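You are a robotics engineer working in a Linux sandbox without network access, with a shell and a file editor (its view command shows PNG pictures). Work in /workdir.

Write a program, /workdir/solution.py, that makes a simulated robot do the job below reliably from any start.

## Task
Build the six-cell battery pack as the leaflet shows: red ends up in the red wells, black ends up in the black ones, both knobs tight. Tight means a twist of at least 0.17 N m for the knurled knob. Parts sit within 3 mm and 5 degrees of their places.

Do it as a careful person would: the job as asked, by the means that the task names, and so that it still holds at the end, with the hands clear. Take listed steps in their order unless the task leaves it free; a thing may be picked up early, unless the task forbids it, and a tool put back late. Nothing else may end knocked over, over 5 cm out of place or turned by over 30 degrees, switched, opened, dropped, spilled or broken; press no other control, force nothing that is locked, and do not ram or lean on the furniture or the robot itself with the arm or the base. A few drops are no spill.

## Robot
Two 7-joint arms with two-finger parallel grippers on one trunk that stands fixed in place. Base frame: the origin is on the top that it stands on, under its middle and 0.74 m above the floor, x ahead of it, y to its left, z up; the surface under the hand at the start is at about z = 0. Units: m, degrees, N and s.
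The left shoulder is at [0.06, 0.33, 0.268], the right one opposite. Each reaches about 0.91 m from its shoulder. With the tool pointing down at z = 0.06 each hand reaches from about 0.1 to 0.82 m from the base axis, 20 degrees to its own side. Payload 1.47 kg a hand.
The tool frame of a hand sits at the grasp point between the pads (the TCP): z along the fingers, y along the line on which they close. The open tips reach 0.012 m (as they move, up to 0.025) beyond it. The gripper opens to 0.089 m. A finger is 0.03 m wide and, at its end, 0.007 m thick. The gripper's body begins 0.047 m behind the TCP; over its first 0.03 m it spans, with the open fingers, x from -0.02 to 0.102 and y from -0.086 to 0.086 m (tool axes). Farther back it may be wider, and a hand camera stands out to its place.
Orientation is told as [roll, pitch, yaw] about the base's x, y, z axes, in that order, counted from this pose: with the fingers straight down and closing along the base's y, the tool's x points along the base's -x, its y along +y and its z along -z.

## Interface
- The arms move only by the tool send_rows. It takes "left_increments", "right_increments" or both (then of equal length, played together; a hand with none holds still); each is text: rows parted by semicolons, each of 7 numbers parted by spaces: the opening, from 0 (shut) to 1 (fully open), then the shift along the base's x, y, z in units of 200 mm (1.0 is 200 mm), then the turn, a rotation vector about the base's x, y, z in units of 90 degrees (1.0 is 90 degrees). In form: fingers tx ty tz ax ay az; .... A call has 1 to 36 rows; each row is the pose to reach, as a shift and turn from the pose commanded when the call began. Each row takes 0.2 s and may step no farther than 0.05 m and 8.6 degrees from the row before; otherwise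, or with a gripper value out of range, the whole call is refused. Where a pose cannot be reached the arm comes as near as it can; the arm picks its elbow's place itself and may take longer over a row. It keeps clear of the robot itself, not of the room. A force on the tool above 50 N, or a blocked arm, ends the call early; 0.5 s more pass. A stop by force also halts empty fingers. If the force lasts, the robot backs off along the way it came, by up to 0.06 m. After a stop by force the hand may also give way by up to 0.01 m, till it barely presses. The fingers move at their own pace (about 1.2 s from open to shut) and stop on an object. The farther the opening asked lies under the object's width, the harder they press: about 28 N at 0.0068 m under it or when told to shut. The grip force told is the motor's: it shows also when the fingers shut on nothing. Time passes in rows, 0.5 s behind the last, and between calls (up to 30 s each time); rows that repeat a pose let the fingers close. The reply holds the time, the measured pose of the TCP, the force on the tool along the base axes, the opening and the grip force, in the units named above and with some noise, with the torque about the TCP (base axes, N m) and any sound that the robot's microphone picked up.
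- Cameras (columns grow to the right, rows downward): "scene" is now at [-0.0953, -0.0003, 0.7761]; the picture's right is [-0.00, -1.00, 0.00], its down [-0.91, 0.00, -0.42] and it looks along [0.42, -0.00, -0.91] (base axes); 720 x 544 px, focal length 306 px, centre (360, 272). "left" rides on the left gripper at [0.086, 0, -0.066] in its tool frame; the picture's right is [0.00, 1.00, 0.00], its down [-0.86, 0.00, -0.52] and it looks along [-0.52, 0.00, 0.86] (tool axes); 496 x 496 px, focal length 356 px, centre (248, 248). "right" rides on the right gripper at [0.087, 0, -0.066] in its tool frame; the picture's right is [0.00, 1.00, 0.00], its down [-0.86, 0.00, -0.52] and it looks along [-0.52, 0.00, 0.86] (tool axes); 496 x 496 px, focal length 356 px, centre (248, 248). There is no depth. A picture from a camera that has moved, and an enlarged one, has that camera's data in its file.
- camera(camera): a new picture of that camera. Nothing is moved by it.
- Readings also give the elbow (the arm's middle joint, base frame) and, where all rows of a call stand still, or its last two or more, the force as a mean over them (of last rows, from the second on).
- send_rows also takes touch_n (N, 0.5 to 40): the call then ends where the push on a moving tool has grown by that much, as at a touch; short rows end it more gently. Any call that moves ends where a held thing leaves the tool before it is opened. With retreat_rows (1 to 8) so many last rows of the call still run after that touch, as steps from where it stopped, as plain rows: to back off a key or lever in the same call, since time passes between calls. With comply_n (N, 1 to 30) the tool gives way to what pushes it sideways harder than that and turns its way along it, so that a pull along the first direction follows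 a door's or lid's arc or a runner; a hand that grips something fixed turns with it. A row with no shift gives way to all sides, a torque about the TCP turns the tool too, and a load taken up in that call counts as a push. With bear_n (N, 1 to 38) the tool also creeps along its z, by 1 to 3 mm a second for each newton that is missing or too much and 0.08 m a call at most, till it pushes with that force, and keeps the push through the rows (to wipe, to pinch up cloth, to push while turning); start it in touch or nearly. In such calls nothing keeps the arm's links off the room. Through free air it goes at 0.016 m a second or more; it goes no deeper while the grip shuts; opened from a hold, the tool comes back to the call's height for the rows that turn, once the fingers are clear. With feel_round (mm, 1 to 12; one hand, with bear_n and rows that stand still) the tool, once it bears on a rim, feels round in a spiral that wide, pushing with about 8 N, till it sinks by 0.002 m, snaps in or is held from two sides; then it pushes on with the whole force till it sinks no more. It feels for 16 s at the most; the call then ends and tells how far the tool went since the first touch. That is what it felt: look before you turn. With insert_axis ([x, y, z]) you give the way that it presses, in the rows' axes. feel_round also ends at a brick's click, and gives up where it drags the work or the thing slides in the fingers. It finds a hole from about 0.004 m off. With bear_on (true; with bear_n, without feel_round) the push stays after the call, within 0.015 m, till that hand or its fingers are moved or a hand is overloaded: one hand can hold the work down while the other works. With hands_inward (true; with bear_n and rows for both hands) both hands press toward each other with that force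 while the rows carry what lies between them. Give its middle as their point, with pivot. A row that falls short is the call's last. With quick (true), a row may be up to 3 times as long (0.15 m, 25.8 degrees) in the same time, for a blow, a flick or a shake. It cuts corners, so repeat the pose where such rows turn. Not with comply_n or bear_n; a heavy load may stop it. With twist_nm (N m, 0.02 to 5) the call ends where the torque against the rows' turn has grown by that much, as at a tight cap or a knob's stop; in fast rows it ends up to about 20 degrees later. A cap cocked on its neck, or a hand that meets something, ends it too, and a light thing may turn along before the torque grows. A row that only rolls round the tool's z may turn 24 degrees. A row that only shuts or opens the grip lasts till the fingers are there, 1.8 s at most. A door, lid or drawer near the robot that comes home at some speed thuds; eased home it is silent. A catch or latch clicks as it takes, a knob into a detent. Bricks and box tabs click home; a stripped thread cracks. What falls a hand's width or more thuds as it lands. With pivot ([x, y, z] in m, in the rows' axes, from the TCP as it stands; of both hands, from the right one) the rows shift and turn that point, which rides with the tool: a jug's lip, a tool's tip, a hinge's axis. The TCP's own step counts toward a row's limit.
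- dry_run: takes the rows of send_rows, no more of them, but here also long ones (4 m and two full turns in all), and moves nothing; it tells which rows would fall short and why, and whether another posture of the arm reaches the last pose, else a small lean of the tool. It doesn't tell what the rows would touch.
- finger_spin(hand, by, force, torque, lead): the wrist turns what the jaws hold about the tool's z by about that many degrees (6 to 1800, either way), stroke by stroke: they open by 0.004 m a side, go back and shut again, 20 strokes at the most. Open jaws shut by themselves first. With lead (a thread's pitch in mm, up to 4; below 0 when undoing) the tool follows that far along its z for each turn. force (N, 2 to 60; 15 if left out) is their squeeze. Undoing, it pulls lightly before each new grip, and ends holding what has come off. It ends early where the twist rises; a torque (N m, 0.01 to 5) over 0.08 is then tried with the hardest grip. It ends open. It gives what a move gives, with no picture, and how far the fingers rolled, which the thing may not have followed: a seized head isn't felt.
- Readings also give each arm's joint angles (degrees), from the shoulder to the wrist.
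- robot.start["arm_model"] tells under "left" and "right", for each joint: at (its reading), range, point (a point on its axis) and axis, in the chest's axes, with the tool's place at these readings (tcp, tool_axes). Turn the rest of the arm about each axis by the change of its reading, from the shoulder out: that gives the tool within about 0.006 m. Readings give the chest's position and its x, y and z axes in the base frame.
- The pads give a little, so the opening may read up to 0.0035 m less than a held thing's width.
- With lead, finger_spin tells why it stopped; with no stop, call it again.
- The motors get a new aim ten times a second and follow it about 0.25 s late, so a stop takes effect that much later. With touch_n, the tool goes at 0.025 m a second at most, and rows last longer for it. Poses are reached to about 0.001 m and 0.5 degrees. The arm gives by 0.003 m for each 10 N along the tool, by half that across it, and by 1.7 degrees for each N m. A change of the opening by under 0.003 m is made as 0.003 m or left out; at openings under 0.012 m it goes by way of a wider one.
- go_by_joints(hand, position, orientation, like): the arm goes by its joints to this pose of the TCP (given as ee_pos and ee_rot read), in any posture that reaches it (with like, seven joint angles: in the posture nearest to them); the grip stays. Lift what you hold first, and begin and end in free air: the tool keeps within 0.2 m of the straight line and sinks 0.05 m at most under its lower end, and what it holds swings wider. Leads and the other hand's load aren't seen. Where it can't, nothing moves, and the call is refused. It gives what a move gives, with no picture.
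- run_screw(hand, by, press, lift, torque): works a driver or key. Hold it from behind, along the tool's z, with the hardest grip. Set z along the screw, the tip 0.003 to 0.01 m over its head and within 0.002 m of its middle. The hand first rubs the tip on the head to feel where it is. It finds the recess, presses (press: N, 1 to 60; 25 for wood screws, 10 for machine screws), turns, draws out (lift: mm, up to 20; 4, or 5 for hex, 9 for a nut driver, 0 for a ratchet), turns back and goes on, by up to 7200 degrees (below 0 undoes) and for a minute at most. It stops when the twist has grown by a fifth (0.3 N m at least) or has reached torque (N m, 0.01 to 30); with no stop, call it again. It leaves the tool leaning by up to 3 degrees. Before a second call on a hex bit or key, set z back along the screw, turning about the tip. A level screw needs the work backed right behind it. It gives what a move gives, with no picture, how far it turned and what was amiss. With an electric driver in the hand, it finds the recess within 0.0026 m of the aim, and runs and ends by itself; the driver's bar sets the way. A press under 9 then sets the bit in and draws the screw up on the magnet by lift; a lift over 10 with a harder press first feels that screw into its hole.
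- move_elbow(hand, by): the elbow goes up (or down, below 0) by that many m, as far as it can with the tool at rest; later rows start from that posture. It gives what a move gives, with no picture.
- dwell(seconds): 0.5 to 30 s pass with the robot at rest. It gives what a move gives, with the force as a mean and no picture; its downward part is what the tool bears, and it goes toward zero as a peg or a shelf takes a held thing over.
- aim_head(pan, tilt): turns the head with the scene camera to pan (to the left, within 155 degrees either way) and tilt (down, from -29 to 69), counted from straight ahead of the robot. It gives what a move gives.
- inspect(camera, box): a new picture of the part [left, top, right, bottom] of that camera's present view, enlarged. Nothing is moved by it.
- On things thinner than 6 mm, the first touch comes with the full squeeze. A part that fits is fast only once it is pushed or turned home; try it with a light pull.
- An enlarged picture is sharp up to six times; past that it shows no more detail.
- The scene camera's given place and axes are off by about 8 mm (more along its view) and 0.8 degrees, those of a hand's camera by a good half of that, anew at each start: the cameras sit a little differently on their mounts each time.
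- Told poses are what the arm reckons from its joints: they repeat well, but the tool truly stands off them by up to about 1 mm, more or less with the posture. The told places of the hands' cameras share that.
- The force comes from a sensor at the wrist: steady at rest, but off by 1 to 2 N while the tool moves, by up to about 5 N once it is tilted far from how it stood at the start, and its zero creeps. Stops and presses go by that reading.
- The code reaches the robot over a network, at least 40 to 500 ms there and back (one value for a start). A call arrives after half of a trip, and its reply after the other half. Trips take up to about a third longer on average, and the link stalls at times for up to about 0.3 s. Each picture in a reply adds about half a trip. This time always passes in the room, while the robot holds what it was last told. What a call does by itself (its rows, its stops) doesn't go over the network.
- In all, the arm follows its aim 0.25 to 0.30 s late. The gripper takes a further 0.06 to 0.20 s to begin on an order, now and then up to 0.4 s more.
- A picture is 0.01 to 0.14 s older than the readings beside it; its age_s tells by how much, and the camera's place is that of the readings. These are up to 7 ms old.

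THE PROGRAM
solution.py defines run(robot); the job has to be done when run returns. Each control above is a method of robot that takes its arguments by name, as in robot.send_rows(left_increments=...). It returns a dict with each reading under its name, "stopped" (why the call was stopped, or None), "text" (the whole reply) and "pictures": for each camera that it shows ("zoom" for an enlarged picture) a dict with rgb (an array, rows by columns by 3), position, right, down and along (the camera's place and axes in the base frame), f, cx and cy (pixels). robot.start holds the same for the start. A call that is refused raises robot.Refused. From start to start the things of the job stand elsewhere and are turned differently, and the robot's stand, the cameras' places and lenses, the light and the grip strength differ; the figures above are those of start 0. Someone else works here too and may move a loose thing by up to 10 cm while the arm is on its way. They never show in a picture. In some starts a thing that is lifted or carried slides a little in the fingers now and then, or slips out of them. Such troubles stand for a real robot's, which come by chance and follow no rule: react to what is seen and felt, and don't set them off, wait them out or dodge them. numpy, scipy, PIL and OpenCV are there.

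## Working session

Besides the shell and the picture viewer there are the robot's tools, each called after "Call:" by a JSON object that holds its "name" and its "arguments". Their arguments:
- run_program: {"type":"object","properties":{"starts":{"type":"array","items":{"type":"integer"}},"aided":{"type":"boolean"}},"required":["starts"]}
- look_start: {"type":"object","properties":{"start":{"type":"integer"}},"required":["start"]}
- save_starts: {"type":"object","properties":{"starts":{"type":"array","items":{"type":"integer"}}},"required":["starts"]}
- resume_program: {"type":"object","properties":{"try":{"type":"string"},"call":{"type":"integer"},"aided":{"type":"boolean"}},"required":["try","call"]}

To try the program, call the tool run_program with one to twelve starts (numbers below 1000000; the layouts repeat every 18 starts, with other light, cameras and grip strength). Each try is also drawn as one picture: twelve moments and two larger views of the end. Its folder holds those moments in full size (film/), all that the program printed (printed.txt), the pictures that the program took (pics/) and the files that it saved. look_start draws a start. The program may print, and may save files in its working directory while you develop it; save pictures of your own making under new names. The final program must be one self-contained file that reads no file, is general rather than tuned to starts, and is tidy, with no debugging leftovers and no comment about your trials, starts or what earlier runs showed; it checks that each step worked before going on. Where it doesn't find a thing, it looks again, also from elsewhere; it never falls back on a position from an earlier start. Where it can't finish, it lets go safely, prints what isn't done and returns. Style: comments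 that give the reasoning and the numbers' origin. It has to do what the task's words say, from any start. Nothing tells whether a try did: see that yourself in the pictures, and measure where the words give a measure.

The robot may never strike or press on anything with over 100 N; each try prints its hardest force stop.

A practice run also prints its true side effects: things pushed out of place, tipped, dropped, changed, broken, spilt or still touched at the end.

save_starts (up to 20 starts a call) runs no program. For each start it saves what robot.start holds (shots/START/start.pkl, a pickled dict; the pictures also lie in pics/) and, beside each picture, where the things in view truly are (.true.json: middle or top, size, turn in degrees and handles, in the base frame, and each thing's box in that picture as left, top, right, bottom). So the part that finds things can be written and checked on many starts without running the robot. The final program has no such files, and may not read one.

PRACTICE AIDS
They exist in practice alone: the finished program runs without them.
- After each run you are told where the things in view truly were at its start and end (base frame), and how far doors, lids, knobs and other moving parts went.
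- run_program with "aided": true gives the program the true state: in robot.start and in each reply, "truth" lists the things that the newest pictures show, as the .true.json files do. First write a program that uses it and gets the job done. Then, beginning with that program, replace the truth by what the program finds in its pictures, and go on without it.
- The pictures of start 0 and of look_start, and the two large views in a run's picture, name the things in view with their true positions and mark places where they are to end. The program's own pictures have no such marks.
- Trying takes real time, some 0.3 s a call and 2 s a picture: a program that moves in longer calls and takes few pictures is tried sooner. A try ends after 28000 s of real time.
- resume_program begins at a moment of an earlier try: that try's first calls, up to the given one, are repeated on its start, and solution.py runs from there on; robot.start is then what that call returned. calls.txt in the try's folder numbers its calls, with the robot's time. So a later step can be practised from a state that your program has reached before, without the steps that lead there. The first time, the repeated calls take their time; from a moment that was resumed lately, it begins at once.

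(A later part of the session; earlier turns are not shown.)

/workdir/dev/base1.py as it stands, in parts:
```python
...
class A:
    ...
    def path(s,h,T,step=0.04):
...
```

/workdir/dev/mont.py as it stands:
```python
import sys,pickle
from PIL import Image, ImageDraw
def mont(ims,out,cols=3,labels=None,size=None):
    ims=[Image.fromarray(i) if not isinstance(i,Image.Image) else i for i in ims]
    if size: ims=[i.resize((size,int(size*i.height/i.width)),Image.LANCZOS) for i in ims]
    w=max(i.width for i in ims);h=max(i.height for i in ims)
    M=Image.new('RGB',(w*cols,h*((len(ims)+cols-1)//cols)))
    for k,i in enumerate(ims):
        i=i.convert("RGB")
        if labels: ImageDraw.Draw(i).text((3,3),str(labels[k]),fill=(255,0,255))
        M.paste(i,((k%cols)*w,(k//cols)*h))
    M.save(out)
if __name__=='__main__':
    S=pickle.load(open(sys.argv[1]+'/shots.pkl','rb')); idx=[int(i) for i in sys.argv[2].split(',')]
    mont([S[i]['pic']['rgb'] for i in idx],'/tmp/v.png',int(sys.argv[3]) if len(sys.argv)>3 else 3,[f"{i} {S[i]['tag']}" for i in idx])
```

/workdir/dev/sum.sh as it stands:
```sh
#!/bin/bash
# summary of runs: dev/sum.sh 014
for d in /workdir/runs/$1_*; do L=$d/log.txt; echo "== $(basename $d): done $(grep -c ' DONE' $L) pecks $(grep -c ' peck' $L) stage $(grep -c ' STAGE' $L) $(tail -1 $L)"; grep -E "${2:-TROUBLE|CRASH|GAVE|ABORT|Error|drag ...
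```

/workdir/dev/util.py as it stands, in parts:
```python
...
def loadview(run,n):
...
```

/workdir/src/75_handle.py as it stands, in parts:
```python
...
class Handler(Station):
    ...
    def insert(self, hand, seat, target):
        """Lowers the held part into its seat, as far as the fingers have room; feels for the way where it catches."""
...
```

Call:
{"name": "run_program", "arguments": {"starts": [37,20,23,24,27,31,32,33,34,25,40,54], "aided": true}}

```text
start 37: the program ran to its end; ended at 1461 s after 560 calls; force stops 0; side effects: none; picture: runs/018_start37/film.png
truly, at the start (base frame, m): round cell middle [0.264, 0.067, 0.047], turned 94.0 degrees; round cell middle [0.332, 0.264, 0.016], turned 10.0 degrees; round cell middle [0.335, 0.065, 0.047], turned 10.0 degrees; round cell middle [0.405, 0.16, 0.047], turned 60.0 degrees; round cell middle [0.405, 0.1, 0.047], turned 110.0 degrees; round cell middle [0.406, -0.03, 0.047], turned -166.0 degrees; cell grid middle [0.411, -0.155, 0.019], turned 105.0 degrees; contact bridge middle [0.257, -0.385, 0.018], turned -63.0 degrees; contact bridge middle [0.373, -0.35, 0.018], turned -12.0 degrees; contact bridge middle [0.219, -0.219, 0.013], turned 153.0 degrees; pack cover middle [0.3, -0.23, 0.025], turned -90.0 degrees; knurled knob middle [0.251, 0.194, 0.019], turned 38.0 degrees; knurled knob middle [0.239, -0.079, 0.019], turned 80.0 degrees; pack leaflet middle [0.599, -0.132, 0.133], turned -93.0 degrees; cell carrier middle [0.32, -0.073, 0.063], turned -90.0 degrees; pack kit board middle [0.35, -0.08, 0.017], turned -90.0 degrees
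truly, at the end (base frame, m): round cell middle [0.307, -0.055, 0.051], turned 66.0 degrees; round cell middle [0.308, -0.105, 0.051], turned 156.0 degrees; round cell middle [0.307, -0.08, 0.051], turned -54.0 degrees; round cell middle [0.333, -0.105, 0.051], turned 56.0 degrees; round cell middle [0.332, -0.055, 0.051], turned 101.0 degrees; round cell middle [0.332, -0.08, 0.051], turned -110.0 degrees; cell grid middle [0.32, -0.08, 0.083], turned 90.0 degrees; contact bridge middle [0.32, -0.104, 0.092], turned 90.0 degrees; pack cover middle [0.32, -0.08, 0.104], turned -90.0 degrees; knurled knob middle [0.32, -0.032, 0.115], turned 52.0 degrees; knurled knob middle [0.32, -0.128, 0.115], turned 101.0 degrees; ball bearing middle [0.295, -0.71, 0.023], turned -90.0 degrees; brass spacer middle [0.39, -0.71, 0.024], turned -90.0 degrees; ball bearing middle [0.295, -0.605, 0.023], turned -90.0 degrees; stator parts board middle [0.35, -0.66, 0.017], turned -90.0 degrees; wound stator middle [0.381, -0.631, 0.025], turned -55.0 degrees

start 20: the program ran to its end; ended at 1657 s after 613 calls; force stops 0; side effects: none; picture: runs/018_start20/film.png
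truly, at the start (base frame, m): round cell middle [0.26, 0.267, 0.047], turned -60.0 degrees; round cell middle [0.14, 0.161, 0.01], turned -92.0 degrees; round cell middle [0.285, 0.115, 0.047], turned 10.0 degrees; round cell middle [0.355, 0.21, 0.047], turned 60.0 degrees; round cell middle [0.355, 0.15, 0.047], turned 110.0 degrees; round cell middle [0.394, 0.134, 0.047], turned 103.0 degrees; cell grid middle [0.355, -0.18, 0.019], turned -90.0 degrees; contact bridge middle [0.171, -0.124, 0.014], turned 136.0 degrees; contact bridge middle [0.307, -0.344, 0.016], turned 18.0 degrees; contact bridge middle [0.362, -0.277, 0.018], turned -121.0 degrees; pack cover middle [0.25, -0.18, 0.025], turned -90.0 degrees; knurled knob middle [0.211, 0.293, 0.012], turned -166.0 degrees; knurled knob middle [0.209, -0.007, 0.019], turned 109.0 degrees; pack leaflet middle [0.56, -0.096, 0.133], turned -88.0 degrees; cell carrier middle [0.27, -0.023, 0.063], turned -90.0 degrees; pack kit board middle [0.3, -0.03, 0.017], turned -90.0 degrees
truly, at the end (base frame, m): round cell middle [0.282, -0.03, 0.051], turned -70.0 degrees; round cell middle [0.257, -0.055, 0.051], turned -38.0 degrees; round cell middle [0.258, -0.03, 0.051], turned 26.0 degrees; round cell middle [0.282, -0.055, 0.051], turned 44.0 degrees; round cell middle [0.283, -0.005, 0.051], turned 109.0 degrees; round cell middle [0.258, -0.005, 0.051], turned 30.0 degrees; cell grid middle [0.27, -0.03, 0.083], turned -91.0 degrees; pack cover middle [0.27, -0.031, 0.104], turned -91.0 degrees; knurled knob middle [0.269, -0.078, 0.115], turned -171.0 degrees; knurled knob middle [0.27, 0.018, 0.115], turned 13.0 degrees; ball bearing middle [0.245, -0.66, 0.023], turned -90.0 degrees; brass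 spacer middle [0.34, -0.66, 0.024], turned -90.0 degrees; motor jig middle [0.28, -0.8, 0.043], turned -90.0 degrees; blue plug middle [0.362, 0.648, 0.008], turned 180.0 degrees; stator parts board middle [0.3, -0.61, 0.017], turned -90.0 degrees; wound stator middle [0.331, -0.581, 0.025], turned -55.0 degrees

start 23: the program ran to its end; ended at 1450 s after 535 calls; force stops 0; side effects: none; picture: runs/018_start23/film.png
truly, at the start (base frame, m): round cell middle [0.29, 0.238, 0.047], turned -60.0 degrees; round cell middle [0.245, 0.094, 0.047], turned -174.0 degrees; round cell middle [0.335, 0.165, 0.047], turned 10.0 degrees; round cell middle [0.405, 0.26, 0.047], turned 60.0 degrees; round cell middle [0.405, 0.2, 0.047], turned 110.0 degrees; round cell middle [0.36, 0.117, 0.047], turned -34.0 degrees; cell grid middle [0.405, -0.13, 0.019], turned -90.0 degrees; contact bridge middle [0.317, -0.256, 0.018], turned 97.0 degrees; contact bridge middle [0.216, -0.155, 0.006], turned -180.0 degrees; contact bridge middle [0.441, -0.298, 0.015], turned 175.0 degrees; pack cover middle [0.3, -0.13, 0.025], turned -90.0 degrees; knurled knob middle [0.243, -0.017, 0.019], turned -52.0 degrees; knurled knob middle [0.264, 0.054, 0.019], turned -95.0 degrees; pack leaflet middle [0.609, 0.041, 0.133], turned -92.0 degrees; cell carrier middle [0.32, 0.027, 0.063], turned -90.0 degrees; pack kit board middle [0.35, 0.02, 0.017], turned -90.0 degrees
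truly, at the end (base frame, m): round cell middle [0.308, 0.045, 0.051], turned -75.0 degrees; round cell middle [0.308, -0.005, 0.051], turned -141.0 degrees; round cell middle [0.333, -0.004, 0.051], turned -7.0 degrees; round cell middle [0.332, 0.045, 0.051], turned 83.0 degrees; round cell middle [0.308, 0.02, 0.051], turned 77.0 degrees; round cell middle [0.332, 0.02, 0.051], turned -18.0 degrees; cell grid middle [0.32, 0.02, 0.083], turned -90.0 degrees; contact bridge middle [0.321, 0.021, 0.092], turned -90.0 degrees; contact bridge middle [0.32, -0.005, 0.092], turned -91.0 degrees; pack cover middle [0.319, 0.02, 0.104], turned -90.0 degrees; knurled knob middle [0.32, -0.028, 0.115], turned 4.0 degrees; knurled knob middle [0.32, 0.068, 0.115], turned -102.0 degrees; motor jig middle [0.33, -0.75, 0.043], turned -90.0 degrees; ball bearing middle [0.295, -0.61, 0.023], turned -90.0 degrees; brass spacer middle [0.39, -0.61, 0.024], turned -90.0 degrees; blue plug middle [0.412, 0.698, 0.008], turned -180.0 degrees

start 24: the program ran to its end; ended at 1506 s after 574 calls; force stops 0; side effects: none; picture: runs/018_start24/film.png
truly, at the start (base frame, m): round cell middle [0.292, 0.145, 0.047], turned -10.0 degrees; round cell middle [0.421, 0.366, 0.01], turned -2.0 degrees; round cell middle [0.335, 0.165, 0.047], turned 10.0 degrees; round cell middle [0.405, 0.26, 0.047], turned 60.0 degrees; round cell middle [0.405, 0.2, 0.047], turned 110.0 degrees; round cell middle [0.379, 0.112, 0.047], turned 118.0 degrees; cell grid middle [0.405, -0.13, 0.019], turned -90.0 degrees; contact bridge middle [0.226, -0.254, 0.016], turned -125.0 degrees; contact bridge middle [0.33, -0.28, 0.018], turned -163.0 degrees; contact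 bridge middle [0.391, -0.258, 0.018], turned 47.0 degrees; pack cover middle [0.3, -0.13, 0.025], turned -90.0 degrees; knurled knob middle [0.24, 0.297, 0.019], turned -47.0 degrees; knurled knob middle [0.304, 0.291, 0.019], turned 67.0 degrees; cell carrier middle [0.32, 0.027, 0.063], turned -90.0 degrees; pack leaflet middle [0.586, 0.001, 0.133], turned -90.0 degrees; pack kit board middle [0.35, 0.02, 0.017], turned -90.0 degrees
truly, at the end (base frame, m): round cell middle [0.332, 0.02, 0.051], turned 83.0 degrees; round cell middle [0.307, -0.005, 0.051], turned -40.0 degrees; round cell middle [0.307, 0.02, 0.051], turned 58.0 degrees; round cell middle [0.333, 0.045, 0.051], turned 52.0 degrees; round cell middle [0.332, -0.005, 0.051], turned 107.0 degrees; round cell middle [0.308, 0.045, 0.051], turned 88.0 degrees; cell grid middle [0.32, 0.02, 0.083], turned -90.0 degrees; contact bridge middle [0.319, -0.004, 0.092], turned -91.0 degrees; pack cover middle [0.32, 0.019, 0.104], turned -91.0 degrees; knurled knob middle [0.32, 0.068, 0.115], turned -16.0 degrees; knurled knob middle [0.319, -0.028, 0.115], turned -60.0 degrees; motor jig middle [0.33, -0.75, 0.043], turned -90.0 degrees; ball bearing middle [0.295, -0.61, 0.023], turned -90.0 degrees; brass spacer middle [0.39, -0.61, 0.024], turned -90.0 degrees; blue plug middle [0.412, 0.698, 0.008], turned 180.0 degrees; stator parts board middle [0.35, -0.56, 0.017], turned -90.0 degrees

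start 27: the program ran to its end; ended at 1032 s after 487 calls; force stops 0; side effects: none; picture: runs/018_start27/film.png
truly, at the start (base frame, m): round cell middle [0.448, 0.292, 0.047], turned 144.0 degrees; round cell middle [0.255, 0.096, 0.047], turned 55.0 degrees; round cell middle [0.335, 0.165, 0.047], turned 10.0 degrees; round cell middle [0.405, 0.26, 0.047], turned 60.0 degrees; round cell middle [0.405, 0.2, 0.047], turned 110.0 degrees; round cell middle [0.446, 0.02, 0.047], turned 40.0 degrees; cell grid middle [0.405, -0.13, 0.019], turned -90.0 degrees; contact bridge middle [0.278, -0.295, 0.016], turned -5.0 degrees; contact bridge middle [0.328, -0.237, 0.018], turned -31.0 degrees; contact bridge middle [0.451, -0.304, 0.011], turned 75.0 degrees; pack cover middle [0.3, -0.13, 0.025], turned -90.0 degrees; knurled knob middle [0.347, 0.125, 0.019], turned 162.0 degrees; knurled knob middle [0.222, -0.043, 0.013], turned -159.0 degrees; pack leaflet middle [0.598, 0.013, 0.133], turned -91.0 degrees; cell carrier middle [0.32, 0.027, 0.063], turned -90.0 degrees; pack kit board middle [0.35, 0.02, 0.017], turned -90.0 degrees
truly, at the end (base frame, m): round cell middle [0.308, -0.004, 0.051], turned 41.0 degrees; round cell middle [0.308, 0.02, 0.051], turned -176.0 degrees; round cell middle [0.333, -0.004, 0.051], turned -94.0 degrees; round cell middle [0.333, 0.045, 0.051], turned -29.0 degrees; round cell middle [0.308, 0.045, 0.051], turned -37.0 degrees; cell grid middle [0.32, 0.02, 0.083], turned -90.0 degrees; contact bridge middle [0.32, 0.02, 0.093], turned -90.0 degrees; contact bridge middle [0.32, 0.045, 0.093], turned 90.0 degrees; contact bridge middle [0.452, -0.303, 0.011], turned 81.0 degrees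; pack cover middle [0.3, -0.13, 0.025], turned -90.0 degrees; knurled knob middle [0.347, 0.125, 0.019], turned 162.0 degrees; knurled knob middle [0.222, -0.043, 0.013], turned -158.0 degrees; wound stator middle [0.381, -0.531, 0.025], turned -55.0 degrees; stator parts board middle [0.35, -0.56, 0.017], turned -90.0 degrees; blue plug middle [0.412, 0.698, 0.008], turned -180.0 degrees; pack leaflet middle [0.598, 0.013, 0.133], turned -91.0 degrees

start 31: the program ran to its end; ended at 1468 s after 486 calls; force stops 0; side effects: none; picture: runs/018_start31/film.png
truly, at the start (base frame, m): round cell middle [0.257, 0.252, 0.047], turned -49.0 degrees; round cell middle [0.241, -0.128, 0.047], turned -74.0 degrees; round cell middle [0.335, 0.115, 0.047], turned 10.0 degrees; round cell middle [0.405, 0.21, 0.047], turned 60.0 degrees; round cell middle [0.405, 0.15, 0.047], turned 110.0 degrees; round cell middle [0.369, -0.241, 0.047], turned 0.0 degrees; cell grid middle [0.412, -0.128, 0.019], turned -59.0 degrees; contact bridge middle [0.272, -0.325, 0.018], turned -58.0 degrees; contact bridge middle [0.247, 0.015, 0.018], turned 15.0 degrees; contact bridge middle [0.437, -0.284, 0.018], turned -21.0 degrees; pack cover middle [0.3, -0.18, 0.025], turned -90.0 degrees; knurled knob middle [0.265, 0.205, 0.019], turned -90.0 degrees; knurled knob middle [0.303, 0.288, 0.013], turned 109.0 degrees; cell carrier middle [0.32, -0.024, 0.063], turned -90.0 degrees; pack kit board middle [0.35, -0.03, 0.017], turned -90.0 degrees; pack leaflet middle [0.612, -0.093, 0.133], turned -88.0 degrees
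truly, at the end (base frame, m): round cell middle [0.333, -0.03, 0.051], turned -1.0 degrees; round cell middle [0.307, -0.055, 0.051], turned -13.0 degrees; round cell middle [0.308, -0.03, 0.051], turned 18.0 degrees; round cell middle [0.333, -0.055, 0.051], turned 42.0 degrees; round cell middle [0.332, -0.004, 0.051], turned 122.0 degrees; round cell middle [0.307, -0.005, 0.051], turned 31.0 degrees; cell grid middle [0.32, -0.03, 0.083], turned 91.0 degrees; pack cover middle [0.32, -0.029, 0.104], turned -90.0 degrees; knurled knob middle [0.32, 0.018, 0.115], turned -78.0 degrees; knurled knob middle [0.32, -0.078, 0.115], turned -17.0 degrees; ball bearing middle [0.295, -0.66, 0.023], turned -90.0 degrees; motor jig middle [0.33, -0.8, 0.043], turned -90.0 degrees; yellow plug middle [0.332, 0.72, 0.006], turned 180.0 degrees; brass spacer middle [0.39, -0.66, 0.024], turned -90.0 degrees; stator parts board middle [0.35, -0.61, 0.017], turned -90.0 degrees; ball bearing middle [0.295, -0.555, 0.023], turned -90.0 degrees

start 32: the program ran to its end; ended at 1454 s after 557 calls; force stops 0; side effects: none; picture: runs/018_start32/film.png
truly, at the start (base frame, m): round cell middle [0.187, 0.258, 0.047], turned -69.0 degrees; round cell middle [0.207, 0.118, 0.047], turned -132.0 degrees; round cell middle [0.285, 0.165, 0.047], turned 10.0 degrees; round cell middle [0.355, 0.26, 0.047], turned 60.0 degrees; round cell middle [0.355, 0.2, 0.047], turned 110.0 degrees; round cell middle [0.388, 0.07, 0.047], turned 176.0 degrees; cell grid middle [0.355, -0.13, 0.019], turned -90.0 degrees; contact bridge middle [0.389, -0.235, 0.018], turned 146.0 degrees; contact bridge middle [0.307, -0.291, 0.016], turned 5.0 degrees; contact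 bridge middle [0.318, -0.229, 0.018], turned 82.0 degrees; pack cover middle [0.25, -0.13, 0.025], turned -90.0 degrees; knurled knob middle [0.194, -0.004, 0.019], turned 145.0 degrees; knurled knob middle [0.188, 0.051, 0.019], turned 32.0 degrees; pack leaflet middle [0.549, -0.035, 0.133], turned -94.0 degrees; pack kit board middle [0.3, 0.02, 0.017], turned -90.0 degrees; cell carrier middle [0.27, 0.027, 0.063], turned -90.0 degrees
truly, at the end (base frame, m): round cell middle [0.257, -0.005, 0.051], turned -52.0 degrees; round cell middle [0.283, -0.005, 0.051], turned 33.0 degrees; round cell middle [0.283, 0.044, 0.051], turned 85.0 degrees; round cell middle [0.258, 0.02, 0.051], turned 123.0 degrees; round cell middle [0.258, 0.045, 0.051], turned 129.0 degrees; cell grid middle [0.27, 0.02, 0.083], turned -91.0 degrees; pack cover middle [0.27, 0.02, 0.104], turned -90.0 degrees; knurled knob middle [0.27, -0.028, 0.115], turned -3.0 degrees; knurled knob middle [0.27, 0.068, 0.115], turned -105.0 degrees; motor jig middle [0.28, -0.75, 0.043], turned -90.0 degrees; ball bearing middle [0.245, -0.61, 0.023], turned -90.0 degrees; blue plug middle [0.362, 0.698, 0.008], turned 180.0 degrees; brass spacer middle [0.34, -0.61, 0.024], turned -90.0 degrees; axle collar middle [0.245, -0.895, 0.022], turned -90.0 degrees; stator parts board middle [0.3, -0.56, 0.017], turned -90.0 degrees; wound stator middle [0.331, -0.531, 0.025], turned -55.0 degrees

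start 33: the program ran to its end; ended at 1568 s after 580 calls; force stops 0; side effects: none; picture: runs/018_start33/film.png
truly, at the start (base frame, m): round cell middle [0.305, 0.24, 0.047], turned 89.0 degrees; round cell middle [0.302, 0.185, 0.047], turned -164.0 degrees; round cell middle [0.335, 0.115, 0.047], turned 10.0 degrees; round cell middle [0.405, 0.21, 0.047], turned 60.0 degrees; round cell middle [0.405, 0.15, 0.047], turned 110.0 degrees; round cell middle [0.431, -0.044, 0.047], turned 100.0 degrees; cell grid middle [0.405, -0.18, 0.019], turned -90.0 degrees; contact bridge middle [0.432, -0.348, 0.014], turned -124.0 degrees; contact bridge middle [0.285, -0.324, 0.018], turned 134.0 degrees; contact bridge middle [0.232, -0.141, 0.018], turned -27.0 degrees; pack cover middle [0.3, -0.18, 0.025], turned -90.0 degrees; knurled knob middle [0.393, 0.296, 0.012], turned -4.0 degrees; knurled knob middle [0.255, -0.058, 0.019], turned 132.0 degrees; cell carrier middle [0.32, -0.023, 0.063], turned -90.0 degrees; pack kit board middle [0.35, -0.03, 0.017], turned -90.0 degrees; pack leaflet middle [0.604, 0.038, 0.133], turned -89.0 degrees
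truly, at the end (base frame, m): round cell middle [0.307, -0.005, 0.051], turned 86.0 degrees; round cell middle [0.333, -0.03, 0.051], turned -89.0 degrees; round cell middle [0.332, -0.056, 0.051], turned 34.0 degrees; round cell middle [0.333, -0.005, 0.051], turned 56.0 degrees; round cell middle [0.307, -0.03, 0.051], turned 109.0 degrees; round cell middle [0.308, -0.055, 0.051], turned -169.0 degrees; cell grid middle [0.32, -0.03, 0.083], turned -90.0 degrees; contact bridge middle [0.32, -0.055, 0.092], turned 89.0 degrees; pack cover middle [0.319, -0.03, 0.104], turned -90.0 degrees; knurled knob middle [0.319, -0.078, 0.115], turned -159.0 degrees; knurled knob middle [0.32, 0.018, 0.115], turned 165.0 degrees; ball bearing middle [0.295, -0.66, 0.023], turned -90.0 degrees; yellow plug middle [0.332, 0.72, 0.006], turned 180.0 degrees; motor jig middle [0.33, -0.8, 0.043], turned -90.0 degrees; brass spacer middle [0.39, -0.66, 0.024], turned -90.0 degrees; stator parts board middle [0.35, -0.61, 0.017], turned -90.0 degrees

start 34: the program ran to its end; ended at 1450 s after 516 calls; force stops 0; side effects: none; picture: runs/018_start34/film.png
truly, at the start (base frame, m): round cell middle [0.29, 0.263, 0.047], turned -150.0 degrees; round cell middle [0.333, 0.064, 0.047], turned -80.0 degrees; round cell middle [0.335, 0.115, 0.047], turned 10.0 degrees; round cell middle [0.405, 0.21, 0.047], turned 60.0 degrees; round cell middle [0.405, 0.15, 0.047], turned 110.0 degrees; round cell middle [0.39, 0.056, 0.047], turned 116.0 degrees; cell grid middle [0.405, -0.18, 0.019], turned -90.0 degrees; contact bridge middle [0.274, -0.319, 0.018], turned -119.0 degrees; contact bridge middle [0.376, -0.314, 0.018], turned 110.0 degrees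; contact bridge middle [0.226, -0.228, 0.016], turned -125.0 degrees; pack cover middle [0.3, -0.18, 0.025], turned -90.0 degrees; knurled knob middle [0.222, 0.201, 0.013], turned 118.0 degrees; knurled knob middle [0.29, 0.108, 0.019], turned -136.0 degrees; cell carrier middle [0.32, -0.023, 0.063], turned -90.0 degrees; pack leaflet middle [0.589, -0.16, 0.133], turned -91.0 degrees; pack kit board middle [0.35, -0.03, 0.017], turned -90.0 degrees
truly, at the end (base frame, m): round cell middle [0.308, -0.005, 0.051], turned -141.0 degrees; round cell middle [0.333, -0.005, 0.051], turned -74.0 degrees; round cell middle [0.332, -0.055, 0.051], turned -51.0 degrees; round cell middle [0.308, -0.03, 0.051], turned 4.0 degrees; round cell middle [0.307, -0.055, 0.051], turned 57.0 degrees; cell grid middle [0.32, -0.03, 0.083], turned -90.0 degrees; contact bridge middle [0.32, -0.054, 0.092], turned 90.0 degrees; pack cover middle [0.319, -0.03, 0.104], turned -90.0 degrees; knurled knob middle [0.32, -0.078, 0.116], turned 55.0 degrees; knurled knob middle [0.32, 0.018, 0.115], turned 100.0 degrees; ball bearing middle [0.295, -0.66, 0.023], turned -90.0 degrees; motor jig middle [0.33, -0.8, 0.043], turned -90.0 degrees; brass spacer middle [0.39, -0.66, 0.024], turned -90.0 degrees; stator parts board middle [0.35, -0.61, 0.017], turned -90.0 degrees; ball bearing middle [0.295, -0.555, 0.023], turned -90.0 degrees; wound stator middle [0.381, -0.581, 0.025], turned -55.0 degrees

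start 25: the program ran to its end; ended at 2656 s after 1138 calls; force stops 0; side effects: none; picture: runs/018_start25/film.png
truly, at the start (base frame, m): round cell middle [0.256, 0.181, 0.047], turned 35.0 degrees; round cell middle [0.189, 0.315, 0.01], turned 0.0 degrees; round cell middle [0.285, 0.115, 0.047], turned 10.0 degrees; round cell middle [0.355, 0.21, 0.047], turned 60.0 degrees; round cell middle [0.355, 0.15, 0.047], turned 110.0 degrees; round cell middle [0.377, -0.01, 0.047], turned 138.0 degrees; cell grid middle [0.38, -0.182, 0.019], turned -85.0 degrees; contact bridge middle [0.165, -0.16, 0.011], turned -6.0 degrees; contact bridge middle [0.239, -0.297, 0.018], turned -39.0 degrees; contact bridge middle [0.393, -0.304, 0.018], turned -19.0 degrees; pack cover middle [0.25, -0.18, 0.025], turned -90.0 degrees; knurled knob middle [0.14, 0.232, 0.007], turned -110.0 degrees; knurled knob middle [0.247, 0.102, 0.019], turned 6.0 degrees; pack leaflet middle [0.553, 0.005, 0.133], turned -93.0 degrees; cell carrier middle [0.27, -0.024, 0.063], turned -90.0 degrees; pack kit board middle [0.3, -0.03, 0.017], turned -90.0 degrees
truly, at the end (base frame, m): round cell middle [0.283, -0.03, 0.051], turned 88.0 degrees; round cell middle [0.179, 0.326, 0.01], turned -4.0 degrees; round cell middle [0.257, -0.03, 0.051], turned -7.0 degrees; round cell middle [0.257, -0.055, 0.051], turned 148.0 degrees; round cell middle [0.282, -0.005, 0.051], turned 78.0 degrees; round cell middle [0.257, -0.005, 0.051], turned 167.0 degrees; cell grid middle [0.38, -0.182, 0.019], turned -85.0 degrees; contact bridge middle [0.165, -0.16, 0.011], turned -6.0 degrees; contact bridge middle [0.239, -0.297, 0.018], turned -39.0 degrees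; contact bridge middle [0.393, -0.304, 0.018], turned -19.0 degrees; pack cover middle [0.25, -0.18, 0.025], turned -90.0 degrees; knurled knob middle [0.14, 0.232, 0.007], turned -110.0 degrees; knurled knob middle [0.247, 0.102, 0.019], turned 6.0 degrees; ball bearing middle [0.245, -0.66, 0.023], turned -90.0 degrees; brass spacer middle [0.34, -0.66, 0.024], turned -90.0 degrees; motor jig middle [0.28, -0.8, 0.043], turned -90.0 degrees

start 40: the program ran to its end; ended at 1503 s after 555 calls; force stops 0; side effects: none; picture: runs/018_start40/film.png
truly, at the start (base frame, m): round cell middle [0.195, 0.33, 0.01], turned 90.0 degrees; round cell middle [0.302, 0.326, 0.047], turned 30.0 degrees; round cell middle [0.335, 0.165, 0.047], turned 10.0 degrees; round cell middle [0.405, 0.26, 0.047], turned 60.0 degrees; round cell middle [0.405, 0.2, 0.047], turned 110.0 degrees; round cell middle [0.427, 0.105, 0.047], turned 84.0 degrees; cell grid middle [0.405, -0.13, 0.019], turned -90.0 degrees; contact bridge middle [0.277, -0.227, 0.018], turned 6.0 degrees; contact bridge middle [0.236, -0.006, 0.018], turned -87.0 degrees; contact bridge middle [0.334, -0.302, 0.011], turned -100.0 degrees; pack cover middle [0.3, -0.13, 0.025], turned -90.0 degrees; knurled knob middle [0.266, 0.156, 0.019], turned -98.0 degrees; knurled knob middle [0.336, 0.125, 0.019], turned 80.0 degrees; pack leaflet middle [0.611, -0.001, 0.133], turned -89.0 degrees; cell carrier middle [0.32, 0.027, 0.063], turned -90.0 degrees; pack kit board middle [0.35, 0.02, 0.017], turned -90.0 degrees
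truly, at the end (base frame, m): round cell middle [0.307, -0.005, 0.051], turned -156.0 degrees; round cell middle [0.307, 0.045, 0.051], turned 16.0 degrees; round cell middle [0.332, 0.045, 0.051], turned 58.0 degrees; round cell middle [0.332, -0.005, 0.051], turned 55.0 degrees; round cell middle [0.307, 0.02, 0.051], turned 108.0 degrees; round cell middle [0.332, 0.02, 0.051], turned 85.0 degrees; cell grid middle [0.32, 0.02, 0.083], turned -90.0 degrees; pack cover middle [0.319, 0.02, 0.104], turned -89.0 degrees; knurled knob middle [0.319, 0.068, 0.115], turned 26.0 degrees; knurled knob middle [0.32, -0.028, 0.115], turned 146.0 degrees; motor jig middle [0.33, -0.75, 0.043], turned -90.0 degrees; ball bearing middle [0.295, -0.61, 0.023], turned -90.0 degrees; brass spacer middle [0.39, -0.61, 0.024], turned -90.0 degrees; blue plug middle [0.412, 0.698, 0.008], turned 180.0 degrees; stator parts board middle [0.35, -0.56, 0.017], turned -90.0 degrees; ball bearing middle [0.295, -0.505, 0.023], turned -90.0 degrees

start 54: the program ran to its end; ended at 1877 s after 698 calls; force stops 0; side effects: none; picture: runs/018_start54/film.png
truly, at the start (base frame, m): round cell middle [0.143, 0.077, 0.01], turned -93.0 degrees; round cell middle [0.138, 0.167, 0.011], turned -92.0 degrees; round cell middle [0.285, 0.165, 0.047], turned 10.0 degrees; round cell middle [0.355, 0.26, 0.047], turned 60.0 degrees; round cell middle [0.355, 0.2, 0.047], turned 110.0 degrees; round cell middle [0.379, 0.112, 0.047], turned -93.0 degrees; cell grid middle [0.371, 0.0, 0.019], turned -86.0 degrees; contact bridge middle [0.267, -0.296, 0.016], turned 17.0 degrees; contact bridge middle [0.177, -0.078, 0.016], turned -52.0 degrees; contact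 bridge middle [0.385, -0.252, 0.018], turned -160.0 degrees; pack cover middle [0.25, -0.13, 0.025], turned -90.0 degrees; knurled knob middle [0.255, 0.29, 0.019], turned 110.0 degrees; knurled knob middle [0.397, 0.282, 0.019], turned -172.0 degrees; pack leaflet middle [0.552, 0.0, 0.133], turned -92.0 degrees; cell carrier middle [0.27, 0.027, 0.063], turned -90.0 degrees; pack kit board middle [0.3, 0.02, 0.017], turned -90.0 degrees
truly, at the end (base frame, m): round cell middle [0.257, -0.005, 0.051], turned -116.0 degrees; round cell middle [0.282, 0.045, 0.051], turned -114.0 degrees; round cell middle [0.282, -0.005, 0.051], turned -99.0 degrees; round cell middle [0.257, 0.02, 0.051], turned -38.0 degrees; round cell middle [0.258, 0.045, 0.051], turned 107.0 degrees; cell grid middle [0.27, 0.02, 0.083], turned -90.0 degrees; pack cover middle [0.269, 0.02, 0.104], turned -90.0 degrees; knurled knob middle [0.27, 0.068, 0.115], turned 171.0 degrees; knurled knob middle [0.27, -0.028, 0.115], turned -21.0 degrees; motor jig middle [0.28, -0.75, 0.043], turned -90.0 degrees; ball bearing middle [0.245, -0.61, 0.023], turned -90.0 degrees; blue plug middle [0.362, 0.698, 0.008], turned 180.0 degrees; brass spacer middle [0.34, -0.61, 0.024], turned -90.0 degrees; axle collar middle [0.245, -0.895, 0.022], turned -90.0 degrees; stator parts board middle [0.3, -0.56, 0.017], turned -90.0 degrees; wound stator middle [0.331, -0.531, 0.025], turned -55.0 degrees
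```

```bash
cd /workdir; dev/sum.sh 018 "TROUBLE|CRASH|GAVE|ABORT|Error|PRINT|nudged" 150
```

```text
== 018_start20: done 13 pecks 11 stage 5 1657.1 END cpu 66 real 1773
 471.3 TROUBLE the left arm was stopped on its way: stopped in row 7 (left hand): the held thing left the tool; the commanded pose is now the measured
 749.0 TROUBLE the bridge has moved
1657.1 PRINT The pack is built and both knobs are tight.
== 018_start23: done 13 pecks 11 stage 1 1450.2 END cpu 55 real 1638
 151.6 TROUBLE the left arm was stopped: stopped in row 5 (left hand): the held thing left the tool; the commanded pose is now the measured one
 628.2 TROUBLE the left arm was stopped on its way: stopped in row 11 (left hand): the held thing left the tool; the commanded pose is now the measure
 918.4 TROUBLE the right arm was stopped on its way: stopped in row 15 (right hand): the held thing left the tool; the commanded pose is now the measu
1450.2 PRINT The pack is built and both knobs are tight.
== 018_start24: done 13 pecks 11 stage 2 1505.4 END cpu 60 real 1674
 149.8 TROUBLE the left arm was stopped: stopped in row 5 (left hand): the held thing left the tool; the commanded pose is now the measured one
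 294.1 TROUBLE the left arm was stopped on its way: stopped in row 3 (left hand): the held thing left the tool; the commanded pose is now the measured
 988.5 TROUBLE the right arm was stopped: stopped in row 4 (right hand): the held thing left the tool; the commanded pose is now the measured one
1505.4 PRINT The pack is built and both knobs are tight.
== 018_start25: done 5 pecks 5 stage 2 2656.0 END cpu 551 real 2835
 292.7 nudged [-12.5  21.7   0. ] [-0.3  0.2 -0.2]
 342.7 nudged [-12.5  21.7   0. ] [-0.3  0.4 -0.1]
 392.1 nudged [-12.5  21.7   0. ] [-0.2  0.3  0.2]
 444.8 nudged [-12.5  21.7   0. ] [-0.4  0.3  0.1]
 493.8 nudged [-12.5  21.7   0. ] [-0.6  0.1  0.1]
 541.5 nudged [-12.5  21.7   0. ] [-0.3  0.4  0.3]
 587.3 nudged [-12.5  21.7   0. ] [-0.4  0.3  0.1]
 636.3 nudged [-12.5  21.7   0. ] [-0.2  0.4  0.1]
 683.7 nudged [-12.5  21.7   0. ] [-0.2  0.4  0.3]
 730.6 nudged [-12.5  21.7   0. ] [-0.2  0.7  0.2]
 781.3 nudged [-12.5  21.7   0. ] [-0.4  0.5  0.4]
 829.1 nudged [-12.5  21.7   0. ] [-0.2  0.9  0.7]
 834.7 TROUBLE the left arm was stopped on its way: stopped in row 17 (left hand): the arm was blocked (arm near the robot's body); the commanded pose
 889.7 nudged [-12.5  21.7   0. ] [-0.7  0.5  0.1]
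 936.6 nudged [-12.5  21.7   0. ] [-0.7  0.5  0.1]
 986.1 nudged [-12.5  21.7   0. ] [-0.8  0.5  0.5]
 991.7 TROUBLE the left arm was stopped on its way: stopped in row 17 (left hand): the arm was blocked (arm near the robot's body); the commanded pose
1048.0 nudged [-12.5  21.7   0. ] [-1.1  0.6  0.5]
1405.7 nudged [-12.5  21.7   0. ] [-0.7  0.7  0.2]
1457.3 nudged [-12.5  21.7   0. ] [-0.9  0.6 -0.1]
1509.5 nudged [-12.5  21.7   0. ] [-1.   0.7  0. ]
1514.8 TROUBLE the left arm was stopped on its way: stopped in row 16 (left hand): the arm was blocked (arm near the robot's body); the commanded pose
1574.5 nudged [-12.5  21.7   0. ] [-0.9  0.5  0.3]
1624.9 nudged [-12.5  21.7   0. ] [-1.3  0.6  0. ]
1675.2 nudged [-12.5  21.7   0. ] [-1.6  0.6 -0.1]
1680.7 TROUBLE the left arm was stopped on its way: stopped in row 16 (left hand): the arm was blocked (arm near the robot's body); the commanded pose
1739.5 nudged [-12.5  21.7   0. ] [-1.5  0.6 -0.5]
1790.9 nudged [-12.5  21.7   0. ] [-1.6  0.8  0. ]
1842.9 nudged [-12.5  21.7   0. ] [-1.4  0.9  0.2]
1894.1 nudged [-12.5  21.7   0. ] [-1.6  0.5  0. ]
1943.4 nudged [-12.5  21.7   0. ] [-1.5  0.9  0.3]
1950.5 TROUBLE the left arm was stopped on its way: stopped in row 23 (left hand): the arm was blocked (arm near the robot's body); the commanded pose
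2009.5 nudged [-12.5  21.7   0. ] [-1.7  0.8  0.3]
2062.2 nudged [-12.5  21.7   0. ] [-1.4  0.5  0.7]
2112.5 nudged [-12.5  21.7   0. ] [-1.7  0.3  0.4]
2163.7 nudged [-12.5  21.7   0. ] [-1.4  0.4  0.4]
2210.5 nudged [-12.5  21.7   0. ] [-1.2  0.3  0.8]
2259.0 nudged [-12.5  21.7   0. ] [-1.4  0.5  0.5]
2306.9 nudged [-12.5  21.7   0. ] [-1.5  0.8  0.6]
2354.7 nudged [-12.5  21.7   0. ] [-1.4  0.7  0.7]
2403.7 nudged [-12.5  21.7   0. ] [-1.7  0.7  0.7]
2452.3 nudged [-12.5  21.7   0. ] [-1.3  0.4  0.3]
2501.7 nudged [-12.5  21.7   0. ] [-1.6  0.7  0.8]
2548.9 nudged [-12.5  21.7   0. ] [-1.6  0.5  0.6]
2596.6 nudged [-12.5  21.7   0. ] [-1.4  0.5  0.3]
2646.1 nudged [-12.5  21.7   0. ] [-1.5  0.6  0.7]
2647.7 PRINT Stopped: a cell could not be put in.
2647.7 GAVE UP a cell could not be put in
2656.0 PRINT Not done: the cell in well 6, the grid, bridge 1, bridge 2, bridge 3, the cover, knob 1, knob 2
== 018_start27: done 9 pecks 9 stage 1 1031.3 END cpu 86 real 1011
 141.0 TROUBLE the left arm was stopped: stopped in row 5 (left hand): the held thing left the tool; the commanded pose is now the measured one
 734.6 nudged [21.7 12.5  0. ] [ 0.2 -0.4  0.3]
 771.9 nudged [21.7 12.5  0. ] [ 0.6 -1.3  1.8]
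 806.5 nudged [21.7 12.5  0. ] [ 0.3 -0.7  0.5]
 843.4 nudged [21.7 12.5  0. ] [ 0.  -0.7  0.3]
 878.2 nudged [21.7 12.5  0. ] [-0.2 -0.8  0.9]
 892.6 TROUBLE the bridge cannot be taken where it lies
 909.7 TROUBLE the bridge cannot be taken where it lies
 927.7 TROUBLE the bridge cannot be taken where it lies
 944.6 TROUBLE the bridge cannot be taken where it lies
 961.6 TROUBLE the bridge cannot be taken where it lies
 978.5 TROUBLE the bridge cannot be taken where it lies
 995.9 TROUBLE the bridge cannot be taken where it lies
1014.2 TROUBLE the bridge cannot be taken where it lies
1031.3 TROUBLE the bridge cannot be taken where it lies
1031.3 ABORT
== 018_start31: done 14 pecks 11 stage 0 1468.2 END cpu 40 real 1564
1468.2 PRINT The pack is built and both knobs are tight.
== 018_start32: done 13 pecks 12 stage 2 1454.0 END cpu 58 real 1669
 179.6 TROUBLE the left arm was stopped: stopped in row 5 (left hand): the held thing left the tool; the commanded pose is now the measured one
1147.3 TROUBLE the knob has moved
1454.0 PRINT The pack is built and both knobs are tight.
== 018_start33: done 13 pecks 11 stage 4 1567.7 END cpu 58 real 1685
 935.8 TROUBLE the knob has moved
1567.7 PRINT The pack is built and both knobs are tight.
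== 018_start34: done 13 pecks 11 stage 2 1449.9 END cpu 56 real 1642
1449.9 PRINT The pack is built and both knobs are tight.
== 018_start37: done 13 pecks 11 stage 3 1460.5 END cpu 55 real 1625
1460.5 PRINT The pack is built and both knobs are tight.
== 018_start40: done 13 pecks 12 stage 3 1503.2 END cpu 56 real 1690
1503.2 PRINT The pack is built and both knobs are tight.
== 018_start54: done 13 pecks 11 stage 8 1877.3 END cpu 84 real 2002
 156.6 TROUBLE the left arm was stopped on its way: stopped in row 9 (left hand): the held thing left the tool; the commanded pose is now the measured
 476.7 TROUBLE the right arm was stopped on its way: stopped in row 11 (right hand): the held thing left the tool; the commanded pose is now the measu
 513.3 TROUBLE the right arm was stopped on its way: stopped in row 6 (right hand): the held thing left the tool; the commanded pose is now the measur
 870.6 nudged [-21.7 -12.5   0. ] [ 1.6 -1.3  0.5]
1289.6 TROUBLE the right arm was stopped on its way: stopped in row 7 (right hand): the held thing left the tool; the commanded pose is now the measur
1877.3 PRINT The pack is built and both knobs are tight.
```

```bash
cd /workdir; awk '$1>225 && $1<300' runs/018_start25/log.txt | cut -c1-330 | head -70
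```

```text
 226.9     .94 r send_rows x30 {'touch_n': 3} (283.7 -29.5 90.7|y127.8 t179.7) op 21.2 g 28 F [ 0.3 -0.7  0. ] M [ 3. -1.  1.] q [-44  31  96 144 -43  49 -43] e0.52 stopped in row 29 (right hand): TOUCH
 226.9 peck (0, 0, 0) short 0 left 0.2 d[  0.3   0.2 -25. ] r[0. 0. 0.]
 228.5     .95 r send_rows x3  (283.8 -29.4 90.6|y127.8 t179.2) op 26.0 g 0 F [ 0.2 -0.4 -0.2] M [3. 2. 1.] q [-44  32  96 144 -42  49 -43] e0.52 
 230.7     .96 r send_rows x7  (283.2 -29.2 121.9|y127.8 t179.2) op 26.0 g 0 F [ 0.2 -0.7 -0.3] M [8. 3. 1.] q [-49  34 104 142 -41  55 -44] e0.52 
 230.7     .97 view right
 230.7 confirm d[ 0.   0.  -0.6] r[-0.   0.1  0. ] 0.80
 230.7 DONE the cell in well 4 (-0.0 12.5 12.4|y150.0 t0.1)
 237.5     .98 r send_rows x28  (280.7 -702.3 293.0|y-38.5 t179.7) op 26.0 g 0 F [ 0.  -0.3 -0.6] M [1. 0. 2.] q [-142   54  114  112  -48   95   18] e0.46 
 238.7     .99 r send_rows x2  (278.9 -729.6 300.4|y-45.0 t179.7) op 26.0 g 0 F [ 0.1 -0.3 -0.4] M [2. 1. 2.] q [-140   52  111  106  -48   95   21] e0.46 
 241.8     .100 r go_by_joints x1 {'hand': 'right', 'position': [0.2783, -0.7294, 0.3006], 'orientation': [0.2, -0.1, 135.0], 'like': [-61.13762231636231, -4.664344518570745, 0.0, 110.23210523265445, -0.28298362277246475, 74.33735077651372, -16.055917121709115]} (279.0 -729.8 300.5|y-45.1 t179.7) op 26.0 g 0 F [ 0.3 -0.4  0. ] M
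 245.4     .101 l send_rows x14  (275.8 366.1 219.4|y30.2 t179.9) op 88.8 g 0 F [-0.2  0.8 -0.1] M [-11.  -5.   1.] q [-38 -59  22 159  19  79   0] e0.46 
 245.4     .102 view left
 249.3     .103 l send_rows x14  (238.6 228.8 219.6|y-60.3 t179.7) op 88.8 g 0 F [-0.3  0.6  0.3] M [-8. -5.  0.] q [  2 -63  21 160  18  81 -51] e0.45 
 249.3     .104 view left
 249.3 examined cell (190.2 314.3 10.2|y179.7 t90.4) 0.88 was (189.3 316.0 9.7|y179.8 t89.6)
 249.3     .105 dry left hand would fall short: row 12, 13, 14 (row 12: the arm would meet the robot's body; short by 0.061 m and 0.0 degrees; no clear posture reaches the last pose from here)
 263.2     .106 l send_rows x19  (279.8 730.6 301.0|y45.4 t179.5) op 88.8 g 0 F [-0.1  0.2 -0.2] M [-3. -4.  0.] q [-47  -4 -14 110  -1  75 -15] e0.56 
 263.2     .107 dry right hand would fall short: row 11, 12, 13, 14 (row 11: the arm would meet the other arm; short by 0.075 m and 10.0 degrees; no clear posture reaches the last pose from here; it does with the tool turned by [0.0, 14.0, 5.0] degrees about the base axes)
 263.2     .108 dry right hand would fall short: row 11, 12, 13, 14 (row 11: the arm would meet the robot's body; short by 0.07 m and 3.0 degrees; no clear posture reaches the last pose from here; it does with the tool turned by [-11.0, 10.0, 4.0] degrees about the base axes)
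 263.2     .109 dry left hand would fall short: row 10, 12 (row 10: the arm would meet the robot's body; short by 0.037 m and 0.0 degrees; no clear posture reaches the last pose from here; it does with the tool turned by [0.0, 23.0, 19.0] degrees about the base axes)
 263.2     .111 dry right hand would fall short: row 14 (row 14: the arm would meet the other arm; short by 0.042 m and 0.0 degrees; another posture of the arm reaches the last pose)
 263.2     .113 dry right hand would fall short: row 14, 15, 16 (row 14: the arm would meet the other arm; short by 0.037 m and 0.0 degrees; another posture of the arm reaches the last pose)
 263.2     .114 dry right hand would fall short: row 10, 11, 12, 13, 14 (row 10: the arm would meet the other arm; short by 0.034 m and 4.0 degrees; no clear posture reaches the last pose from here; it does with the tool turned by [0.0, 28.0, 10.0] degrees about the base axes)
 263.2     .115 dry right hand would fall short: row 10, 11, 12, 13, 14 (row 10: the arm would meet the robot's body; short by 0.021 m and 1.0 degrees; no clear posture reaches the last pose from here; it does with the tool turned by [0.0, 28.0, 10.0] degrees about the base axes)
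 263.2     .117 dry right hand would fall short: row 14 (row 14: the arm would meet the other arm; short by 0.044 m and 0.0 degrees; another posture of the arm reaches the last pose)
 263.2     .118 dry left hand would fall short: row 7, 8, 9, 10, 11, 12 (row 7: the arm would meet the robot's body; short by 0.024 m and 4.0 degrees; no clear posture reaches the last pose from here; it does with the tool turned by [0.0, 8.0, 13.0] degrees about the base axes)
 263.2     .119 dry right hand would fall short: row 11, 12, 13, 14 (row 11: the arm would meet the other arm; short by 0.085 m and 13.0 degrees; another posture of the arm reaches the last pose)
 263.2     .120 dry right hand would fall short: row 10, 11, 12, 13 (row 10: the arm would meet the other arm; short by 0.064 m and 17.0 degrees; another posture of the arm reaches the last pose)
 263.2     .121 dry right hand would fall short: row 10, 11, 12, 13, 14 (row 10: the arm would meet the other arm; short by 0.061 m and 12.0 degrees; another posture of the arm reaches the last pose)
 278.9     .124 l send_rows x25  (224.5 339.3 145.5|y-118.8 t145.2) op 0.0 g 23 F [-0.3  0.7  0.3] M [-7. -7.  6.] q [  -8  -25   -7  156    6   83 -140] e0.56 
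 280.7     .125 l send_rows x5  (216.5 277.3 121.7|y-149.8 t140.3) op 0.0 g 23 F [-0.4  0.2  0. ] M [-3. -5.  4.] q [   2  -21   -7  159   15   78 -161] e0.56 
 284.1     .126 l send_rows x4 {'touch_n': 5} (216.1 278.3 59.2|y-150.2 t140.3) op 0.0 g 23 F [-0.7  0.7  0.4] M [ -5. -12.   9.] q [   4   -8   -7  161   17   65 -166] e0.57 
 285.2     .127 l send_rows x2  (216.4 276.8 60.8|y-150.2 t140.3) op 0.0 g 23 F [-0.7  0.6  0.2] M [-6. -9.  8.] q [   4   -9   -7  161   17   65 -166] e0.57 
 289.2     .128 l send_rows x16 {'touch_n': 3} (216.5 276.1 45.6|y-150.2 t140.3) op 0.0 g 22 F [-0.6  0.4  0.3] M [-2. -9.  6.] q [   4   -5   -7  161   19   62 -167] e0.56 
 292.7     .129 l send_rows x14 {'touch_n': 10} (205.2 298.2 45.0|y-150.2 t140.3) op 0.0 g 22 F [-0.3  0.2 -0.2] M [-2. -4.  3.] q [   2   -7   -9  163   15   62 -169] e0.57 
 292.7 nudged [-12.5  21.7   0. ] [-0.3  0.2 -0.2]
 294.3     .130 l send_rows x4  (204.9 299.0 65.5|y-150.2 t140.3) op 0.0 g 23 F [-0.3  0.3  0.1] M [-2. -5.  4.] q [   1  -12   -9  163   13   67 -167] e0.56 
 299.1     .131 l send_rows x20  (230.3 244.4 220.8|y-60.0 t179.5) op 88.8 g 0 F [-0.5  0.4 -0.2] M [-6. -8.  0.] q [-13 -71  28 160  26  89 -64] e0.41 
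 299.1     .132 view left
```

View /workdir/runs/018_start25/film.png

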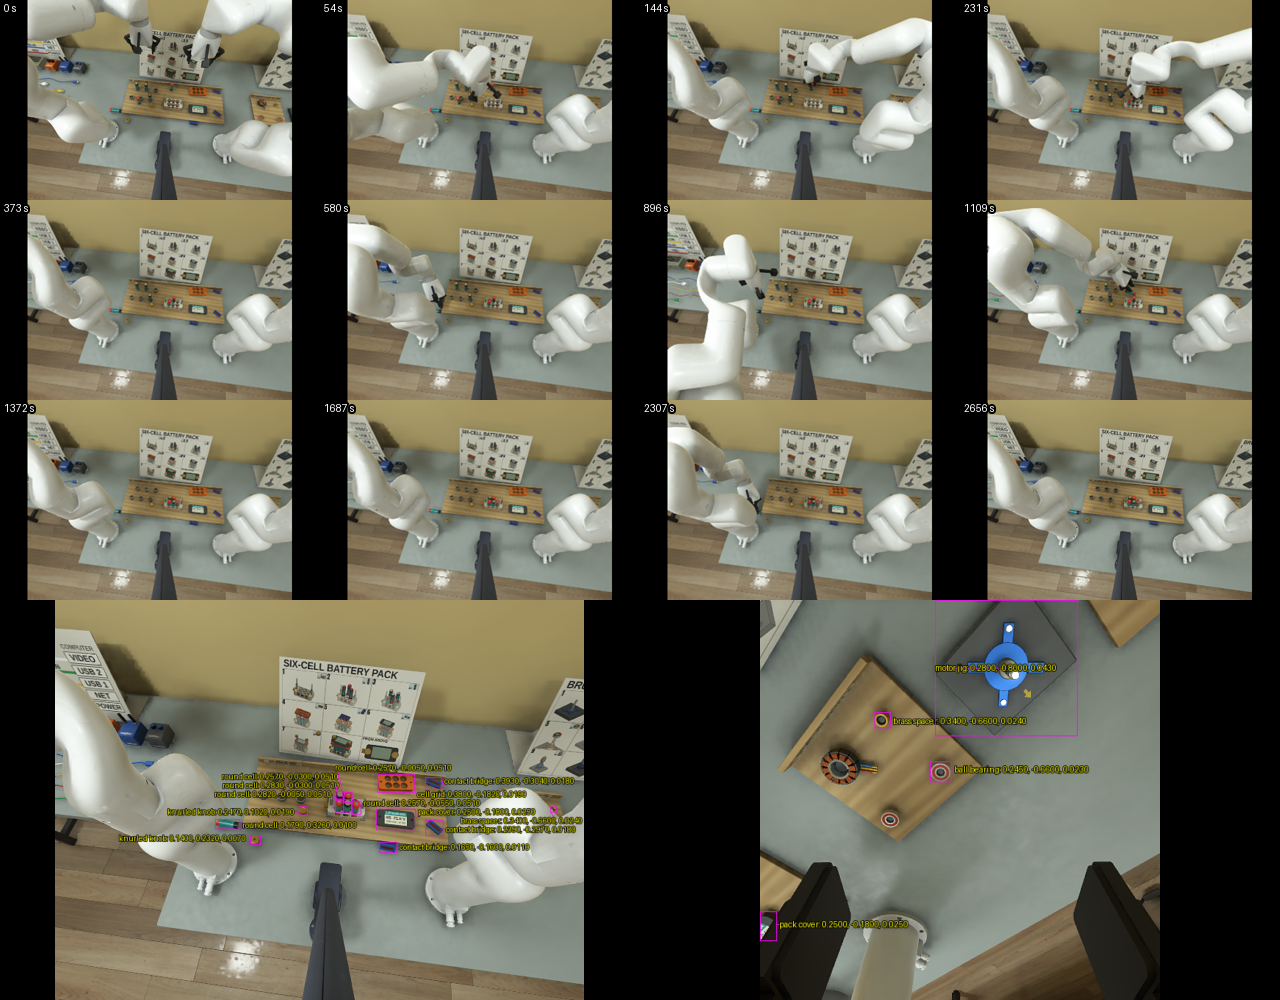

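```bash
cd /workdir; export OMP_NUM_THREADS=1; awk '$1>700 && $1<900' runs/018_start27/log.txt | grep -E "examined|nudged|view|dry|STAGE" | cut -c1-200 | head -24; cat dev/show.py
```

```text
 703.9     .351 view left
 714.3     .354 view right
 719.1     .356 view right
 719.1 examined bridge (450.5 -303.8 10.9|y-104.7 t55.1) 0.89 was (450.2 -304.4 10.3|y-107.3 t51.9)
 734.6 nudged [21.7 12.5  0. ] [ 0.2 -0.4  0.3]
 747.1     .367 view right
 751.8     .369 view right
 751.8 examined bridge (450.7 -303.9 10.8|y-105.4 t54.4) 0.81 was (467.8 -293.8 10.9|y-104.7 t55.1)
 771.9 nudged [21.7 12.5  0. ] [ 0.6 -1.3  1.8]
 782.7     .380 view right
 787.4     .382 view right
 787.4 examined bridge (450.7 -304.2 10.7|y-104.0 t54.6) 0.77 was (468.0 -293.9 10.8|y-105.4 t54.4)
 806.5 nudged [21.7 12.5  0. ] [ 0.3 -0.7  0.5]
 818.8     .393 view right
 823.4     .395 view right
 823.4 examined bridge (450.7 -303.9 10.9|y-104.0 t54.5) 0.80 was (468.0 -294.2 10.7|y-104.0 t54.6)
 843.4 nudged [21.7 12.5  0. ] [ 0.  -0.7  0.3]
 855.5     .407 view right
 860.1     .409 view right
 860.1 examined bridge (451.3 -302.8 10.5|y-103.3 t51.8) 0.81 was (468.0 -293.9 10.9|y-104.0 t54.5)
 878.2 nudged [21.7 12.5  0. ] [-0.2 -0.8  0.9]
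 889.0     .419 view right
 892.6     .421 view right
 892.6 examined bridge (451.9 -302.5 10.8|y-99.0 t43.8) 0.85 was (468.7 -292.8 10.5|y-103.3 t51.8)
from util import *
run=sys.argv[1]; ns=[int(i) for i in sys.argv[2].split(',')]
mont([loadview(run,n).rgb.astype(np.uint8) for n in ns],'/tmp/v.png',int(sys.argv[3]) if len(sys.argv)>3 else 3,ns,int(sys.argv[4]) if len(sys.argv)>4 else None)
```

```bash
cd /workdir; export OMP_NUM_THREADS=1; rm -f /tmp/v.png; python3 - <<'EOF'
import sys; sys.path.insert(0,'/workdir/dev')
from util import *
ims=[loadview('018_start27',n).rgb.astype(np.uint8) for n in (354,356,421)]+[loadview('018_start25',n).rgb.astype(np.uint8) for n in (102,104)]
mont(ims,'/tmp/v.png',3,[1,2,3,4,5],None)
EOF
```

```text
(no output)
```

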